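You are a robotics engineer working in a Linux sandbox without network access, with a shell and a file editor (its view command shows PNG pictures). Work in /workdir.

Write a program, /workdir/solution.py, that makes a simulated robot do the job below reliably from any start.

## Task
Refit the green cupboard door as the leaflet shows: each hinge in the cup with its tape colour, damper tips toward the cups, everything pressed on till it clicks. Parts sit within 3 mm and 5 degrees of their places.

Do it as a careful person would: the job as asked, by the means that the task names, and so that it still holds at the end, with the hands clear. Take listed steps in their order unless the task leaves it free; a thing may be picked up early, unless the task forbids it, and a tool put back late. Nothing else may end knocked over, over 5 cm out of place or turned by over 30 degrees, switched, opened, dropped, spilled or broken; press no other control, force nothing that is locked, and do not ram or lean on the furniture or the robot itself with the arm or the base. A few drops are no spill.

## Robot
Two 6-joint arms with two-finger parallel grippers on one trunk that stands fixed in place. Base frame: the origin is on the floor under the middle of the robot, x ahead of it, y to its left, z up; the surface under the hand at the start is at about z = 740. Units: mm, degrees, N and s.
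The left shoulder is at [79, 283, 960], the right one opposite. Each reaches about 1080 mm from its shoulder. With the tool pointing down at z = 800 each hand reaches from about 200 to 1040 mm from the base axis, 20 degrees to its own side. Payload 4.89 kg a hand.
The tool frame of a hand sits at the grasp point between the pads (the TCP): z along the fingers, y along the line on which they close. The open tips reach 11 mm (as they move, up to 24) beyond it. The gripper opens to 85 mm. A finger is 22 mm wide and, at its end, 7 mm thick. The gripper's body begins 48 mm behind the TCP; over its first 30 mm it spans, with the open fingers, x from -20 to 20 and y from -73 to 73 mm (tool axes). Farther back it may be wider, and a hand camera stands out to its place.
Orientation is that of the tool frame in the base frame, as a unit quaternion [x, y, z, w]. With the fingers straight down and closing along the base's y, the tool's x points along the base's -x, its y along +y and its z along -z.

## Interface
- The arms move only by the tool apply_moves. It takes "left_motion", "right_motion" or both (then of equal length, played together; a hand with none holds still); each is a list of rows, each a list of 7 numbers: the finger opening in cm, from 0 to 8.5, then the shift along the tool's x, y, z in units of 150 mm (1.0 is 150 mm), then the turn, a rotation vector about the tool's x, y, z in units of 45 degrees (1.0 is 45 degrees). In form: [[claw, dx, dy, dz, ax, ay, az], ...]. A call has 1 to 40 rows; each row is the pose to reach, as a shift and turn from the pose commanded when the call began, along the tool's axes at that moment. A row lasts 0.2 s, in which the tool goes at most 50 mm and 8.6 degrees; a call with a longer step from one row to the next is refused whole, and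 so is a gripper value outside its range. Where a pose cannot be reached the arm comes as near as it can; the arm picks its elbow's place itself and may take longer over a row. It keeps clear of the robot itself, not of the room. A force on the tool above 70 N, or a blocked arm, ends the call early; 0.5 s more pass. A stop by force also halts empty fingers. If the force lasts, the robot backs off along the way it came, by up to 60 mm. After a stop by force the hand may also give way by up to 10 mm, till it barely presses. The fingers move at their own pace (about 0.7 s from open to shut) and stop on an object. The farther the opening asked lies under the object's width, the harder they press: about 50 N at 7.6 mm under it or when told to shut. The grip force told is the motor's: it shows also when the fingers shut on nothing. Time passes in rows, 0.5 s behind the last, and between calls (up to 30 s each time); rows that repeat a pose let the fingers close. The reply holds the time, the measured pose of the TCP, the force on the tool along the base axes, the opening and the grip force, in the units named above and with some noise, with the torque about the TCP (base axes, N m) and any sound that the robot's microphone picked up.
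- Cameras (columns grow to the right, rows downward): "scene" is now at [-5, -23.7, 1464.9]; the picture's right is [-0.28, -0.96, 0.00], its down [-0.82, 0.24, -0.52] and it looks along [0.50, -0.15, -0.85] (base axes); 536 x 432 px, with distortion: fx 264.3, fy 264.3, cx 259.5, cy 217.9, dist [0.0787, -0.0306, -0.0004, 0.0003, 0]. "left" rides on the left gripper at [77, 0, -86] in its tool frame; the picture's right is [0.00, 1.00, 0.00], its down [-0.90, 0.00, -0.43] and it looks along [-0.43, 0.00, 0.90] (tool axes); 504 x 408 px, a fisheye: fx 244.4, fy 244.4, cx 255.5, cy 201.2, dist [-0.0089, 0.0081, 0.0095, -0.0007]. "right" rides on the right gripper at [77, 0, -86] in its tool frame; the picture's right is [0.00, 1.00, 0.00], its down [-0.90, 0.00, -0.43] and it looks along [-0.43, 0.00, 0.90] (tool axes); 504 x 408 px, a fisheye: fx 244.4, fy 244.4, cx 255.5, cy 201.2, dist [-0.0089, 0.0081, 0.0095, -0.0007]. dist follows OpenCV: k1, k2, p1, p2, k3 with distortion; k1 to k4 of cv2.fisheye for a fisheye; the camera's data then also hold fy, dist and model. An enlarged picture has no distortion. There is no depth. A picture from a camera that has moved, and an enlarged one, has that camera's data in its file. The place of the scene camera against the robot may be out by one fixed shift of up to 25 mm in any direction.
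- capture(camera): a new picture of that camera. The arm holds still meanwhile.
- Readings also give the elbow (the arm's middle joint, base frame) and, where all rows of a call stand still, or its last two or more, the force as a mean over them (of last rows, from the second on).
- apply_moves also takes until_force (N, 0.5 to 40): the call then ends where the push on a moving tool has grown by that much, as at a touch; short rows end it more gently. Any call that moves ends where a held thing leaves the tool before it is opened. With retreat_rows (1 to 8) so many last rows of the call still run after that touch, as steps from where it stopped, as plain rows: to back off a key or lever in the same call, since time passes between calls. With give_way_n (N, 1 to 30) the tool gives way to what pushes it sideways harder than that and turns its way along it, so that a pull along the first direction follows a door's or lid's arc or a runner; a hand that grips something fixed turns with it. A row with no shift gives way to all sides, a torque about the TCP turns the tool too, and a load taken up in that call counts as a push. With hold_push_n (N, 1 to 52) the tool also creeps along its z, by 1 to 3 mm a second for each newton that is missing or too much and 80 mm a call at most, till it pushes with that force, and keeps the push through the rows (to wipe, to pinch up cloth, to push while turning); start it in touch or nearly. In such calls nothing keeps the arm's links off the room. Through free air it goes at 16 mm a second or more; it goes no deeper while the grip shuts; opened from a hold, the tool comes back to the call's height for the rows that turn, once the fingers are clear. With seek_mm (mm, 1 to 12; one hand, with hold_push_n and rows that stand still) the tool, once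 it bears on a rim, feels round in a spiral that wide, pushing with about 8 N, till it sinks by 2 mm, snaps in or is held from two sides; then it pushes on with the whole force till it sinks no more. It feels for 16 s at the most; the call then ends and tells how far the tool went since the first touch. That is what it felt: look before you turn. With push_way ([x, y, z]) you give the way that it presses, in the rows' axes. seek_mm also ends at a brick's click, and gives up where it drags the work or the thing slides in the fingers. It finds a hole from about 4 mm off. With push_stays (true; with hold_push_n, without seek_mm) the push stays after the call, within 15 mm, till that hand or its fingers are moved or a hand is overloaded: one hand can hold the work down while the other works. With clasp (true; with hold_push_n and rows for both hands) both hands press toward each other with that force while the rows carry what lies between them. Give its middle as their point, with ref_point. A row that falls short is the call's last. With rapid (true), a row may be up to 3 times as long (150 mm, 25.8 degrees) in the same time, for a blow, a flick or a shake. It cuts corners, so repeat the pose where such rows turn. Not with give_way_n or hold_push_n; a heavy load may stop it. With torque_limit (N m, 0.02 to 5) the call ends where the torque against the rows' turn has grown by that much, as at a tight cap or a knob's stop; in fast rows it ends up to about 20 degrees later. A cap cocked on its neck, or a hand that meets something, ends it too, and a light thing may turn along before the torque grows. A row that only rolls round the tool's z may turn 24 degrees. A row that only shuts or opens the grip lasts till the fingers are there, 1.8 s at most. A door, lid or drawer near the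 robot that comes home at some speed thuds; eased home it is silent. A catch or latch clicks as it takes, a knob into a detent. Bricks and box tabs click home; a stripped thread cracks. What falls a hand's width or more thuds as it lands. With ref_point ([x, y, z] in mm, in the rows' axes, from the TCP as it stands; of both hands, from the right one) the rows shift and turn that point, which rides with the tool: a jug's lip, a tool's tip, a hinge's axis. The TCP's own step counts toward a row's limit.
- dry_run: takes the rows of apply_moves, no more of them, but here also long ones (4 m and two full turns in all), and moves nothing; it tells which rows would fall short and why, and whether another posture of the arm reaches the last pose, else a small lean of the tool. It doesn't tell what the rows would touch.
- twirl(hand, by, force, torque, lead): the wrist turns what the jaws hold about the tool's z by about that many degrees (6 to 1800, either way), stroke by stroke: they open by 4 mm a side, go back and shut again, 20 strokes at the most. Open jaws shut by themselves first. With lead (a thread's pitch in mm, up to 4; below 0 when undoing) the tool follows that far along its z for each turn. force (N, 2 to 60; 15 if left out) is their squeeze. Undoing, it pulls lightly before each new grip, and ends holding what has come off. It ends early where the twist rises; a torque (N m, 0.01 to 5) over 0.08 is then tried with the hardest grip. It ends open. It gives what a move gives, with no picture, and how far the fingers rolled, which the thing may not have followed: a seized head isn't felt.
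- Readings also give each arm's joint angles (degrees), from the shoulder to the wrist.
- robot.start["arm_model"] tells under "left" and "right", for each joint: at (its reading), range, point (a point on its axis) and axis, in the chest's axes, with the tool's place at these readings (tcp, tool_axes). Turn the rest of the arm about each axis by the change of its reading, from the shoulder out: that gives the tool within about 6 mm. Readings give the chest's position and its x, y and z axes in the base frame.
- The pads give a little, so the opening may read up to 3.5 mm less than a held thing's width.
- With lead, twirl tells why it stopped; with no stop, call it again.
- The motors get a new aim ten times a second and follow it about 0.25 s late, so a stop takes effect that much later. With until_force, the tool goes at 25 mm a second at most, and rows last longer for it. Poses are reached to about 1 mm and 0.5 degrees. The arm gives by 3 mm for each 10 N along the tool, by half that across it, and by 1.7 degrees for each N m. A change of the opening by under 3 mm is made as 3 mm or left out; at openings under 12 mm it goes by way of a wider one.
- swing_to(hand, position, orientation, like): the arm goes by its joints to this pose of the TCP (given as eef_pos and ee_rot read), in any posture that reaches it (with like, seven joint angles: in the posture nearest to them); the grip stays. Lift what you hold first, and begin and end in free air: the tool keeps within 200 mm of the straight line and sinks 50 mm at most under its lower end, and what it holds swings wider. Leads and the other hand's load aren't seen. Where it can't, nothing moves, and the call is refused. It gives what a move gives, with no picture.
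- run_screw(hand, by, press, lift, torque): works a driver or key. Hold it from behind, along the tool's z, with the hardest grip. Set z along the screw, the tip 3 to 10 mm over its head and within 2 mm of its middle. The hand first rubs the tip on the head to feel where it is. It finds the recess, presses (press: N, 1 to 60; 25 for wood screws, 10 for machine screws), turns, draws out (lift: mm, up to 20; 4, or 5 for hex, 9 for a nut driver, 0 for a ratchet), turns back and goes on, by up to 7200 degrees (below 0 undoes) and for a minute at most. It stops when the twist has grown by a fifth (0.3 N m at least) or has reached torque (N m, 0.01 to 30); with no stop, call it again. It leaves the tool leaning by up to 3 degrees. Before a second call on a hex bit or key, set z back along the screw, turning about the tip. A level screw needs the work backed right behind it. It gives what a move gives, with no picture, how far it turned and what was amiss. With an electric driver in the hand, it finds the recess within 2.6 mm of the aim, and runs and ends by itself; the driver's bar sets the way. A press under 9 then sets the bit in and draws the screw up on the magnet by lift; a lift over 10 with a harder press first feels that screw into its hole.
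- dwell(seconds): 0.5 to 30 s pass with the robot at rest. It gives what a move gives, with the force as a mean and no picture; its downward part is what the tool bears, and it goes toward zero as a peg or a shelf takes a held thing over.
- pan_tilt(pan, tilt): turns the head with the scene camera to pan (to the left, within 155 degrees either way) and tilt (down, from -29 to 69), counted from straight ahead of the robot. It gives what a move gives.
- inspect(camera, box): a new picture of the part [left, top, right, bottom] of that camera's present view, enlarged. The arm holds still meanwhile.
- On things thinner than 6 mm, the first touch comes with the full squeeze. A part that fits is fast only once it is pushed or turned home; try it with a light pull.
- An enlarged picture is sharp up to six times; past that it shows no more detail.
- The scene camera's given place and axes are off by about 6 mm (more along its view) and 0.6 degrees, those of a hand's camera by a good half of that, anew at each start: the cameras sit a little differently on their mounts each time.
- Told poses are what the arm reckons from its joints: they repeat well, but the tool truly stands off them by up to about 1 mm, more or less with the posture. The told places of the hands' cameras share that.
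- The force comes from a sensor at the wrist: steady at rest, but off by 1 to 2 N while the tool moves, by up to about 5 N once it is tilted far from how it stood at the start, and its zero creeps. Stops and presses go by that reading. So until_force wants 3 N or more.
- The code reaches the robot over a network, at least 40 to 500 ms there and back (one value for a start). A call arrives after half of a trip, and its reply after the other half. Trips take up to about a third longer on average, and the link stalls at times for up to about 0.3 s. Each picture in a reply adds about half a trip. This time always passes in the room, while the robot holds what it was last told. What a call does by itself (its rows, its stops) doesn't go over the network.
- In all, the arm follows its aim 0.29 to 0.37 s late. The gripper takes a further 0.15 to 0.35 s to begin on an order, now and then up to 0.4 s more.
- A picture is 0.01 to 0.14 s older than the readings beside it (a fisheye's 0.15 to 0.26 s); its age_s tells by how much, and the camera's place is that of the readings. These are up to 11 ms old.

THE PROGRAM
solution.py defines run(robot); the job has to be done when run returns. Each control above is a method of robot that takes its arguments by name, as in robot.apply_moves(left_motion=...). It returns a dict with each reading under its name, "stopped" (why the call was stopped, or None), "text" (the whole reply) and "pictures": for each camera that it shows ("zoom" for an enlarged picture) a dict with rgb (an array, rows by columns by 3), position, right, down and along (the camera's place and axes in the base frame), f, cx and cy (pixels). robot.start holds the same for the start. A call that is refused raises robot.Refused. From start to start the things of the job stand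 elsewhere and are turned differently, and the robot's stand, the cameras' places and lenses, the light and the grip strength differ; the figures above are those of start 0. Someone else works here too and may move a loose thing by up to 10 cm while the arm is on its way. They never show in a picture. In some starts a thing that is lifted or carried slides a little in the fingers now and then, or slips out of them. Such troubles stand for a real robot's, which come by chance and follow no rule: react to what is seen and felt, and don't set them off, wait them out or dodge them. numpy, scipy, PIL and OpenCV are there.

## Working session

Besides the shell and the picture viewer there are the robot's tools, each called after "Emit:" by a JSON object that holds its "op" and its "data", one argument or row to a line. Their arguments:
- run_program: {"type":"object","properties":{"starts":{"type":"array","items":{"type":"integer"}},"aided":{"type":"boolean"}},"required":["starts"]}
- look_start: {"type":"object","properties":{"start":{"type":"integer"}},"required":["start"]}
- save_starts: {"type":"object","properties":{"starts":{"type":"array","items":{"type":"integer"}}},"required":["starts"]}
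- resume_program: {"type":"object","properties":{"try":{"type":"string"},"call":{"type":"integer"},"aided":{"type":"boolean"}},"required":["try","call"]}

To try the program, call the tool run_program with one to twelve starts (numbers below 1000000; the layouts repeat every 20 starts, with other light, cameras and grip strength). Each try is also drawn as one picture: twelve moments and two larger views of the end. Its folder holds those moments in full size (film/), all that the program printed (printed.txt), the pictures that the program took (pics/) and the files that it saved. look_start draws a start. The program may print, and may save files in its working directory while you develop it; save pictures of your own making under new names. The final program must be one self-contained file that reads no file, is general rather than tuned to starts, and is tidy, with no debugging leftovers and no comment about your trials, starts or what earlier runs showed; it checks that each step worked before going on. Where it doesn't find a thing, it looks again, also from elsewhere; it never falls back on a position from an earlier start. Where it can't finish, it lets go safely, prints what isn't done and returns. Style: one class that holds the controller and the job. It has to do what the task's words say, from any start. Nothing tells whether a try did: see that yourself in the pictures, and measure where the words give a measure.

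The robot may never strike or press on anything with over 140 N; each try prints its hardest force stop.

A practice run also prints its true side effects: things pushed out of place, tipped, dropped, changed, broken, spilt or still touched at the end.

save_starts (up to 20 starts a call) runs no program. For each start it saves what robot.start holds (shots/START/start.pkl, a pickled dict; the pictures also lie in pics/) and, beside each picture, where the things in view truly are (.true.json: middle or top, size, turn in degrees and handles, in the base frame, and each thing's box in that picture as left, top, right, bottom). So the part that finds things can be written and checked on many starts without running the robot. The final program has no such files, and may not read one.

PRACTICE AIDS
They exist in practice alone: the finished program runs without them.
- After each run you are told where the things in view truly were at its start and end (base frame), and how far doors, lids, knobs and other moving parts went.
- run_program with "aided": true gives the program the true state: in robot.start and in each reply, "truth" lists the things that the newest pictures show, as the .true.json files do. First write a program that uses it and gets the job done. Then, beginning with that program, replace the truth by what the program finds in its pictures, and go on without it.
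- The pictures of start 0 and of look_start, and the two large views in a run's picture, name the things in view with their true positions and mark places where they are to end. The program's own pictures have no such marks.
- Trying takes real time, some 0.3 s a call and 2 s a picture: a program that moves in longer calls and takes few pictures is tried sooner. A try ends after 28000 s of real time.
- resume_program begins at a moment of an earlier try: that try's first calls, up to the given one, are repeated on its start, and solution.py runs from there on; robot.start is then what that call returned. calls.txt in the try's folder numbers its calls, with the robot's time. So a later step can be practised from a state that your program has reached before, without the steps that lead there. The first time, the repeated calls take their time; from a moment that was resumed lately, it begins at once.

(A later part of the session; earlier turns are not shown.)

```bash
cd /workdir; ls; ls dev runs; wc -l dev/g*.py; cat dev/g6.py
```

```text
__pycache__
dev
pics
runs
shots
solution.py
start0
dev:
b
base.py
dbg.py
e1.py
e2.py
e3.py
e4.py
e5.py
e6.py
e7.py
e8.py
e9.py
ed.py
final
g0.py
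g1.py
g2.py
g3.py
g4.py
g5.py
g6.py
geo_hinge.py
geo_rest.py
lib.py
lint.py
mont.py
o
off.py
sum
t_find.py
x0.py

runs:
002_start1
003_start0
004_start0
005_start0
005_start5
006_start0
006_start5
007_start20
007_start21
007_start22
007_start23
007_start24
007_start25
008_start20
008_start21
009_start20
009_start21
010_start20
011_start20
012_start20
013_start20
014_start0
015_start20
016_start21
016_start22
016_start23
016_start24
016_start25
016_start26
016_start27
016_start28
017_start3
018_start21
018_start23
018_start24
018_start26
018_start29
018_start30
018_start31
018_start32
018_start33
018_start34
018_start35
018_start36
019_start21
019_start23
019_start30
019_start32
019_start37
019_start38
019_start39
019_start40
020_start39
021_start39
022_start32
023_start41
023_start42
023_start45
023_start46
023_start47
023_start48
023_start49
023_start52
023_start57
023_start59
024_start43
024_start44
024_start50
024_start51
024_start53
024_start54
024_start55
024_start56
024_start58
024_start60
025_start43
026_start43
027_start63
028_start43
029_start64
   113 dev/g0.py
   250 dev/g1.py
    85 dev/g2.py
   356 dev/g3.py
   224 dev/g4.py
   465 dev/g5.py
   424 dev/g6.py
    24 dev/geo_hinge.py
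    42 dev/geo_rest.py
  1983 total

    # ------------------------------------------------------------ planning

    def pick_costs(self, hand, part, family, poses, askew):
        """What the room round the part adds to the cost of each tool pose, and how wide to open there."""
        arm, obstacles = self.arms[hand], self.obstacles(hand, part)
        costs, openings = np.full(len(poses), np.inf), np.zeros(len(poses))
        shut, margin = room(arm, poses, family.width, obstacles, enough=3)
        above, margin_above = room(arm, poses @ shift(0, 0, -STAND_OFF), family.width + 12, obstacles, enough=5)
        index = np.flatnonzero((shut > 0.5) & (above > 4))
        obstacles = self.obstacles(hand) if askew else obstacles
        for extra, price in ((12, 0), (7, 0.3), (4, 0.9), *[(17, 0.3)] * askew) * (len(index) > 0):
            gaps, _ = room(arm, poses[index], family.width + extra, obstacles, enough=3)
            cost = price + tightness(np.minimum(gaps, shut[index]), np.minimum(margin, margin_above)[index])
            better = cost < costs[index]
            costs[index[better]], openings[index[better]] = cost[better], family.width + extra
        return costs, openings

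    def place_costs(self, hand, part, family, poses):
        """What the room for letting go and drawing back adds to the cost of each tool pose."""
        arm, obstacles = self.arms[hand], self.obstacles(hand, part)
        gaps, margin = room(arm, poses, family.width + RELEASE, obstacles, enough=3)
        index = np.flatnonzero(gaps > 0.5)
        for other in (poses[index] @ shift(0, 0, -STAND_OFF), shift(0, 0, 20) @ poses[index]) * (len(index) > 0):
            other_gaps, other_margin = room(arm, other, family.width + RELEASE, obstacles, enough=3)
            gaps[index], margin[index] = np.minimum(gaps[index], other_gaps), np.minimum(margin[index], other_margin)
        return tightness(gaps, margin)

    def plan(self, part, goals, final, askew=False):
        """The cheapest way to take the part and bring it to one of the goals, which differ only in their turn."""
        best = Record(cost=np.inf)
        options = [(hand, family, *stance) for hand in self.hands_for(middle_of(part)) for family in part.body.grasps
                   if family.final or not final for stance in stances(part, family, final, askew)]
        for hand, family, start, price in options:
            picks, leans = start @ family.poses, tilts(goals[0] @ family.poses)
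            least = family.costs + (tilts(picks) / 55) ** 2 + (leans / (40 if final and part.body.turns else 90)) ** 2
            least += price + 0.1 * (hand != self.active) + (max(0, -self.arms[hand].side * start[1, 3]) / 400) ** 2
            least[(tilts(picks) > 65) | (leans > 85)] = np.inf
            for tried in part.tried:
                least += 1.5 * np.exp(-np.abs((picks - tried)[:, :3] * [8, 8, 8, 0.3]).sum((1, 2)) / 6)
            for chunk in np.array_split(np.argsort(least), len(least) // 120 + 1):
                chunk = chunk[least[chunk] < best.cost]
                if not len(chunk):
                    break
                costs, openings = self.pick_costs(hand, part, family, picks[chunk], bool(price))
                keep = costs + least[chunk] < best.cost
                if keep.any():
                    chunk, costs, openings = chunk[keep], costs[keep], openings[keep]
                    places = (goals[:, None] @ family.poses[chunk]).reshape(-1, 4, 4)
                    total = self.place_costs(hand, part, family, places).reshape(len(goals), -1) + costs + least[chunk]
                    goal, k = np.unravel_index(total.argmin(), total.shape)
                    if total[goal, k] < best.cost:
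                        best = Record(cost=total[goal, k], hand=hand, family=family, goal=goals[goal],
                                      opening=openings[k], pick=inverse(part.pose) @ picks[chunk[k]],
                                      grasp=family.poses[chunk[k]])
        return best

    def plan_to_seat(self, part, side):
        """A way into the part's seat; a buffer may go in leaning a little, which allows a deeper grip on it."""
        seats = equivalents(part.body, self.seat_of(part.body, side) @ shift(0, 0, part.body.slack))
        plans = []
        for lean in part.body.leans:
            plans.append(self.plan(part, seats @ shift(-5 * Z) @ turn(Y, -lean) @ shift(5 * Z), True))
            plans[-1].cost += (lean / 18) ** 2
        return min(plans, key=lambda plan: plan.cost)

    def resting_places(self, part, up):
        """Poses on a free piece of the door in which the given direction of the part points up."""
        others = [middle_of(p) for p in self.parts if p is not part]
        spots = carry(self.door, [(-25, 0, 0), (-25, 75, 0), (-25, -75, 0), (45, 0, 0)])
        spot = max(spots, key=lambda s: min([70, *(np.linalg.norm(s - other) for other in others)]))
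        lie = tipped(up, Z) @ shift(-part.body.centre)
        lie = shift(0, 0, -lowest_point(part.body, lie)) @ lie
        return np.array([shift(spot) @ turn(Z, yaw) @ lie for yaw in range(0, 360, 30)])

    def plan_to_rest(self, part, onward=None, askew=False):
        """A way to put the part down on the door, lying as nearly right as can be had; onward prices the sequel."""
        best = Record(cost=np.inf)
        for up, rank in part.body.rests:
            goals = self.resting_places(part, up)
            while len(goals) and (best.cost == np.inf or rank == best.rank):
                plan = self.plan(part, goals, False, askew)
                if plan.cost >= best.cost:
                    break
                rest_of_way = onward(plan.goal) if onward else 0
                plan.cost, plan.rank = plan.cost + rest_of_way, rank
                best = min(best, plan, key=lambda p: p.cost)
                goals = goals[[rest_of_way > 4 and apart(goal, plan.goal)[1] > 45 for goal in goals]]
        return best

    def plan_step(self, part, side):
        """The plan for the part's next move, and whether it leads to its seat or to a rest on the way."""
        def onward(pose):
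            now, part.pose = part.pose, pose
            cost = self.plan_to_seat(part, side).cost
            part.pose = now
            return 0.6 + min(cost, 8)

        direct = self.plan_to_seat(part, side)
        if direct.cost > (1 if part.body.turns else 2.5):
            rest = self.plan_to_rest(part, onward)
            on_door = (np.abs(carry(inverse(self.door), middle_of(part))[:2]) < (60, 100)).all()
            if rest.cost < direct.cost and (rest.rank < rank_of(part) or not on_door or part.tried or direct.cost > 5):
                return rest, False
        return (direct, True) if direct.cost < np.inf else (self.plan_to_rest(part, askew=True), False)

    # ------------------------------------------------------------ handling

    def holds(self):
        return self.reply[self.active + "_grasp_force"] > 6

    def forget(self, part):
        """Strikes a part from the list and notes where to look for it."""
        self.parts = [p for p in self.parts if p is not part]
        self.lost.append(part)

    def confirm(self, hand, part):
        """Checks from close by that the part lies where it was seen, and corrects its pose."""
        body, others = part.body, self.near(middle_of(part), part)
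        view = self.zoom(hand, middle_of(part), body.size.max() / 2 + 16)
        pose = refine(body, part.pose, [view], (1.8, 1.2, 0.8, 0.5), others, (2, 2, 2, 3, 3, 3))
        share, count = agreement(body, pose, [view], 0.35, others)
        self.note("confirm", body.name, share, count, carry(pose, body.centre) - middle_of(part), apart(pose, part.pose)[1])
        if count > 12 and share < 0.45:
            self.forget(part)
            raise Trouble(f"the {body.name} no longer lies where it was seen")
        part.pose = pose if count > 12 else part.pose

    def take(self, part, plan):
        """Grips a part and lifts it, once it is sure that it can be carried to its goal."""
        hand, body, width = plan.hand, part.body, plan.family.width
        self.travel(hand, part.pose @ plan.pick @ shift(0, 0, -STAND_OFF), plan.opening)
        self.confirm(hand, part)
        goal, place, part.in_hand = part.pose @ plan.pick, plan.goal @ plan.grasp, inverse(plan.grasp)
        self.route(hand, shift(0, 0, LIFT) @ goal, shift(0, 0, HOVER) @ place, width, part, [place])
        part.tried.append(goal)
        self.entry = self.tool(hand)
        stopped = (self.slide(hand, goal @ shift(0, 0, -6), 5, 2, until_force=5)
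                   or self.slide(hand, goal, 2, 2, until_force=4))
        if stopped and apart(self.tool(hand), goal)[0] > 2:
            self.forget(part)
            raise Trouble(f"the fingers met something on the way to the {body.name}")
        part.in_hand = shift((inverse(self.tool(hand)) @ goal)[:3, 3] * [1, 0, 1]) @ part.in_hand
        self.set_opening(hand, width - body.squeeze)
        if not self.holds() or self.reply[hand + "_finger_gap"] > plan.opening - 1.5:
            self.set_opening(hand, plan.opening)
            self.forget(part)
            raise Trouble(f"the fingers did not shut on the {body.name}")
        self.held, self.grip, self.entry = part, plan.family, None
        if self.slide(hand, shift(0, 0, LIFT) @ self.tool(hand), 5) or not self.holds():
            raise Trouble(f"the {body.name} did not come up")

    def let_go(self):
        """Opens the fingers and draws them back."""
        hand, part = self.active, self.held
        part.pose = self.tool(hand) @ part.in_hand
        self.set_opening(hand, max(self.grip.width, self.reply[hand + "_finger_gap"]) + RELEASE)
        self.held = None
        self.withdraw(hand, self.tool(hand) @ shift(0, 0, -STAND_OFF))

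    def set_down(self, *goals):
        """Puts the held part down at a goal, or somewhere on the door, or else right below the hand."""
        hand, part = self.active, self.held
        ups = [up for up, _ in part.body.rests] + [(self.tool(hand) @ part.in_hand)[2, :3]]
        for places in [*(goal[None] for goal in goals), *(self.resting_places(part, up) for up in ups)]:
            poses = places @ inverse(part.in_hand)
            costs = self.place_costs(hand, part, self.grip, poses) + np.where(tilts(poses) > 86, np.inf, 0)
            costs += [apart(self.tool(hand), pose)[1] / 400 for pose in poses]
            best = [poses[k] for k in np.argsort(costs)[:3] if costs[k] < np.inf]
            if any(self.try_to_reach(hand, shift(0, 0, HOVER) @ pose) for pose in best):
                break
        height = lowest_point(part.body, self.tool(hand) @ part.in_hand) - self.floor
        if self.holds():
            self.slide(hand, shift(0, 0, -height - 6) @ self.tool(hand), 1.7, until_force=4)
        self.let_go()
        self.forget(part)

    def try_to_reach(self, hand, pose):
        """Tells whether the carrying is over, because the hand got there or has lost its load."""
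        with contextlib.suppress(Trouble):
            self.travel(hand, pose)
            return True
        return not self.holds()

    def recover(self):
        """Leaves the active hand empty and in free air."""
        if self.held and self.holds():
            self.withdraw(self.active, shift(0, 0, 15) @ self.tool(self.active))
            self.set_down()
        elif self.held:
            self.held.pose = self.tool(self.active) @ self.held.in_hand
            self.forget(self.held)
            self.held = None
            self.withdraw(self.active, shift(0, 0, 40) @ self.tool(self.active))
        elif self.entry is not None:
            self.withdraw(self.active, self.entry)
        self.entry = None

    # ------------------------------------------------------------ fitting

    def door_in(self, views, part):
        """The motion that takes the door and what is fixed to it to where these pictures show them."""
        fixed = [(DOOR, np.eye(4))] + [(p.body, inverse(self.door) @ p.pose) for p in self.parts if p.side]
        body, screens = joined(fixed), [(part.body, part.pose), (JIG, self.jig)]
        guesses = [shift(x, y, 0) @ self.door for x, y in itertools.product((-1.4, 0, 1.4), repeat=2)]
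        share, door = best_fit(body, guesses, views, (1.5, 0.8, 0.5), screens, (0.2, 0.2, 3, 100, 100, 5))
        self.note("door", share, (door - self.door)[:3, 3], yaw_of(door))
        if share < 0.35:
            raise Trouble("the door does not show where it was")
        return door @ inverse(self.door)

    def sight_held(self, view):
        """Measures how the part sits in the fingers, between which it may have slid or swung."""
        part, tool = self.held, self.tool(self.active)
        body, turning = part.body, np.where(self.grip.axis, 0.2, 3)

        def fit(in_hand):
            pose = refine(body, tool @ in_hand, [view], (2, 1.3, 0.8, 0.5), trust=(0.5, 0.5, 0.5, *turning))
            share = agreement(body, pose, [view], 0.35)[0]
            distance, angle = apart(tool @ part.in_hand @ shift(body.centre), pose @ shift(body.centre))
            return share - 0.02 * distance - 0.005 * angle, share, pose

        pivot = shift(0, 0, finger_reach(self.grip.width) - 6)
        slides = [pivot @ shift(x, 0, z) @ turn(Y, angle) @ inverse(pivot) @ part.in_hand
                  for x in (-6, -3, 0, 3, 6) for z in (-3, 0, 3, 6) for angle in (-14, -7, 0, 7, 14)]
        slides.sort(key=lambda in_hand: -agreement(body, tool @ in_hand, [view], 1.0)[0])
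        _, share, pose = max(map(fit, [part.in_hand] + slides[:10]), key=lambda f: f[0])
        self.note("held", share, untwist(inverse(tool @ part.in_hand) @ pose) * np.repeat([1, 57.3], 3))
        if share < 0.4:
            raise Trouble(f"the {body.name} does not show as it should in the fingers")
        part.pose, part.in_hand = pose, inverse(tool) @ pose

    def push(self, hand, force, **options):
        down = -self.tool(hand)[2, :3]
        return self.play(hand, [self.tool(hand)], 6, hold_push_n=force, push_way=down.round(4).tolist(), **options)

    def insert(self, part, plan):
        """Lines the held part up over its seat by sight, lowers it in by feel and lets go."""
        def above(height):
            return shift(0, 0, height) @ seat @ inverse(part.in_hand)

        def left_to_go():
            return (self.tool(hand) @ part.in_hand - seat)[2, 3]

        hand, body = plan.hand, part.body
        seat = nominal = shift(0, 0, -body.slack) @ plan.goal
        for _ in range(3):
            self.travel(hand, above(body.entry + 9))
            close = self.zoom(hand, carry(self.tool(hand) @ part.in_hand, body.centre), body.size.max() / 2 + 12)
            self.sight_held(close)
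            seat = self.door_in([close, self.zoom(hand, seat[:3, 3], 85)], part) @ nominal
            if not body.turns:
                seat = frame((tipped(part.pose[:3, 2], seat[:3, 2]) @ part.pose)[:3, :3], seat[:3, 3])
            if np.all(np.less(apart(self.tool(hand), above(body.entry + 9)), (4, 4))):
                break
        if room(self.arms[hand], above(body.slack + 2)[None], self.grip.width, self.obstacles(hand))[0][0] < 0:
            raise Trouble(f"the {body.name} has slid too far in the fingers")
        self.slide(hand, above(body.entry + 3), 3, 3)
        self.slide(hand, above(body.entry + 2), 3, 2)
        self.note("over", (self.tool(hand) @ part.in_hand - seat)[:3, 3])
        self.slide(hand, above(-5), 1.2, 2, until_force=7)
        self.note("touch", (self.tool(hand) @ part.in_hand - seat)[:3, 3], self.clicks)
        if self.holds() and left_to_go() > body.proud + 1.5:
            self.push(hand, 12, seek_mm=4)
            self.note("seek", (self.tool(hand) @ part.in_hand - seat)[:3, 3], self.clicks)
        if not self.holds() or left_to_go() > body.proud + 2:
            raise Trouble(f"the {body.name} does not go into its place")
        self.let_go()

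    def offset(self, part, seat, views):
        """How far the pictures show a part to be off its seat: sideways, upward, and in angle."""
        body, others = part.body, self.near(seat[:3, 3], part)
        for view in views:
            view.pose = inverse(self.door_in([view], part)) @ view.pose
        guesses = [shift(0, 0, up) @ seat @ turn(Z, yaw) for up in (0, body.proud) for yaw in (0, -3, 3, -7, 7)]
        guesses += [part.pose, *(shift(x, y, 1) @ seat for x, y in itertools.product((-1.5, 1.5), repeat=2))]
        share, part.pose = best_fit(body, guesses, views, (2, 1.3, 0.8, 0.5), others, (0.5, 0.5, 0.7, 0.3, 0.3, 0.1))
        away = (part.pose - seat)[:3, 3]
        angle = apart(part.pose, seat)[1] if body.turns else angle_between(part.pose[:3, 2], Z)
        self.note("offset", share, away, untwist(inverse(seat) @ part.pose)[3:] * 57.3)
        return (np.linalg.norm(away[:2]), away[2], angle) if share > 0.4 else (np.inf,) * 3

    def press(self, part, seat):
        """Presses a part home with the finger tips."""
        top = carry(seat, part.body.top) + max(0, (part.pose - seat)[2, 3]) * Z
        aim = self.touch(HANDS, top, yaw_of(seat), 6)
        hand = self.active
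        self.note("tips touch", (self.tool(hand) - aim)[:3, 3], self.tool(hand)[2, 3] - finger_reach(TIP_GAP) - carry(seat, part.body.top)[2])
        for force in (25, 51):
            self.push(hand, force)
            self.note("tips push", force, self.tool(hand)[2, 3] - finger_reach(TIP_GAP) - carry(seat, part.body.top)[2], self.clicks)
        self.withdraw(hand, shift(0, 0, 30) @ aim)

    def fasten(self, part, side, plan):
        """Puts a held part in its place and presses it home; raises Trouble unless it is heard and seen to be so."""
        body, clicks = part.body, self.clicks
        seat = plan.goal if body.turns else self.seat_of(body, side)
        self.insert(part, plan)
        middle, half = carry(seat, body.centre), body.size.max() / 2 + 25
        try:
            aside, up, angle = self.offset(part, seat, [self.zoom(plan.hand, middle, size) for size in (half, 85)])
            for _ in range(3):
                if aside > 3 or up > body.proud + 3 or angle > 20:
                    break
                if self.clicks == clicks:
                    self.press(part, seat)
                aside, up, angle = self.offset(part, seat, self.close_ups(middle, half + 15))
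                if self.clicks > clicks and aside < 2.2 and abs(up) < 2 and angle < 4.5:
                    part.side = side
                    return
        finally:
            if not part.side:
                self.forget(part)
        raise Trouble(f"the {body.name} did not click home")

    # ------------------------------------------------------------ the job

    def choose(self, body, side):
        """The loose part to fit on that side, if one can be found; looks for it if it is not in the list."""
        for searches in range(5):
            if searches:
                self.search_area()
            while self.lost:
                self.search_near(self.lost.pop())
            loose = [p for p in self.parts if p.body is body and not p.side and (body is not HINGE or side == min(
                SIDES, key=lambda s: np.linalg.norm(p.tape - self.tapes[s])))]
            if loose:
                return max(loose, key=lambda p: side * middle_of(p)[1])
        return None

    def move_aside(self, parts):
        """Moves the first of the parts that can be gripped onto the door; tells whether there was one."""
        for part in parts:
            plan = self.plan_to_rest(part)
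            if plan.cost < np.inf:
                self.note("aside", part.body.name, show_plan(plan))
                self.take(part, plan)
                self.set_down(plan.goal)
                return True
        return False

    def loose_near(self, body, pose, distance):
        """The loose small parts that lie within a distance of a body's outline, seen from above."""
        def gap(part):
            beyond = np.abs(carry(inverse(pose), middle_of(part)) - body.centre) - body.size / 2
            return np.linalg.norm(np.maximum(beyond, 0)[:2]) - part.body.size.max() / 2

        return sorted((p for p in self.parts if not p.side and p.pose is not pose and gap(p) < distance), key=gap)

    def advance(self, part, side):
        """Makes one move toward having the part in its place."""
        body = part.body
        in_the_way = self.loose_near(HINGE, self.seat_of(HINGE, side), 40) if body is HINGE else []
        if self.move_aside(other for other in in_the_way if other is not part):
            return
        plan, final = self.plan_step(part, side)
        self.note("plan", body.name, side, final, show_plan(plan))
        if plan.cost < np.inf:
            self.take(part, plan)
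            if final:
                self.fasten(part, side, plan)
            else:
                self.set_down(plan.goal)
        elif not self.move_aside(self.loose_near(body, part.pose, 45)):
            self.forget(part)
            raise Trouble(f"there is no way to grip the {body.name}")

    def fitted(self, body, side):
        return any(p.body is body and p.side == side for p in self.parts)

    @contextlib.contextmanager
    def attempt(self):
        """Reports what goes wrong in a block and carries on after it."""
        try:
            yield
        except self.mishaps as trouble:
            print(f"Setback: {trouble}.")
            self.note("TROUBLE", trouble)

    def fit(self, body, side):
        """Works at one part till it is in its place."""
        for _ in range(20):
            with self.attempt():
                self.recover()
                part = self.choose(body, side)
                if part is None:
                    break
                self.advance(part, side)
            if self.fitted(body, side):
                return
        raise Trouble(f"the {body.name} could not be found or fitted")

    def stand_clear(self):
        self.recover()
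        if self.active:
            self.park(self.active)

    def take_bearings(self):
        """Parks the hands, finds the door, and learns from it how the hand cameras sit."""
        with contextlib.suppress(Trouble):
            self.park("left")
        self.park("right")
        self.park("left")
        for _ in range(3):
            with self.attempt():
                self.stand_clear()
                self.find_door()
                for hand, side in zip(HANDS, SIDES):
                    self.calibrate_hand(hand, side)
                return
        raise Trouble("the door's place could not be measured")

    def run(self):
        """Does the job as far as it can be done, leaves the hands clear and tells the outcome."""
        with self.attempt():
            self.take_bearings()
            for body in KINDS:
                for side in SIDES[::-1 if self.active == "right" else 1]:
                    self.fit(body, side)
        with self.attempt():
            self.stand_clear()
        undone = [f"{name} {body.name}" for body in KINDS for name, side in zip(HANDS, SIDES)
                  if not self.fitted(body, side)]
        print("Not done: " + ", ".join(undone) + "." if undone else "The door is refitted.")
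```

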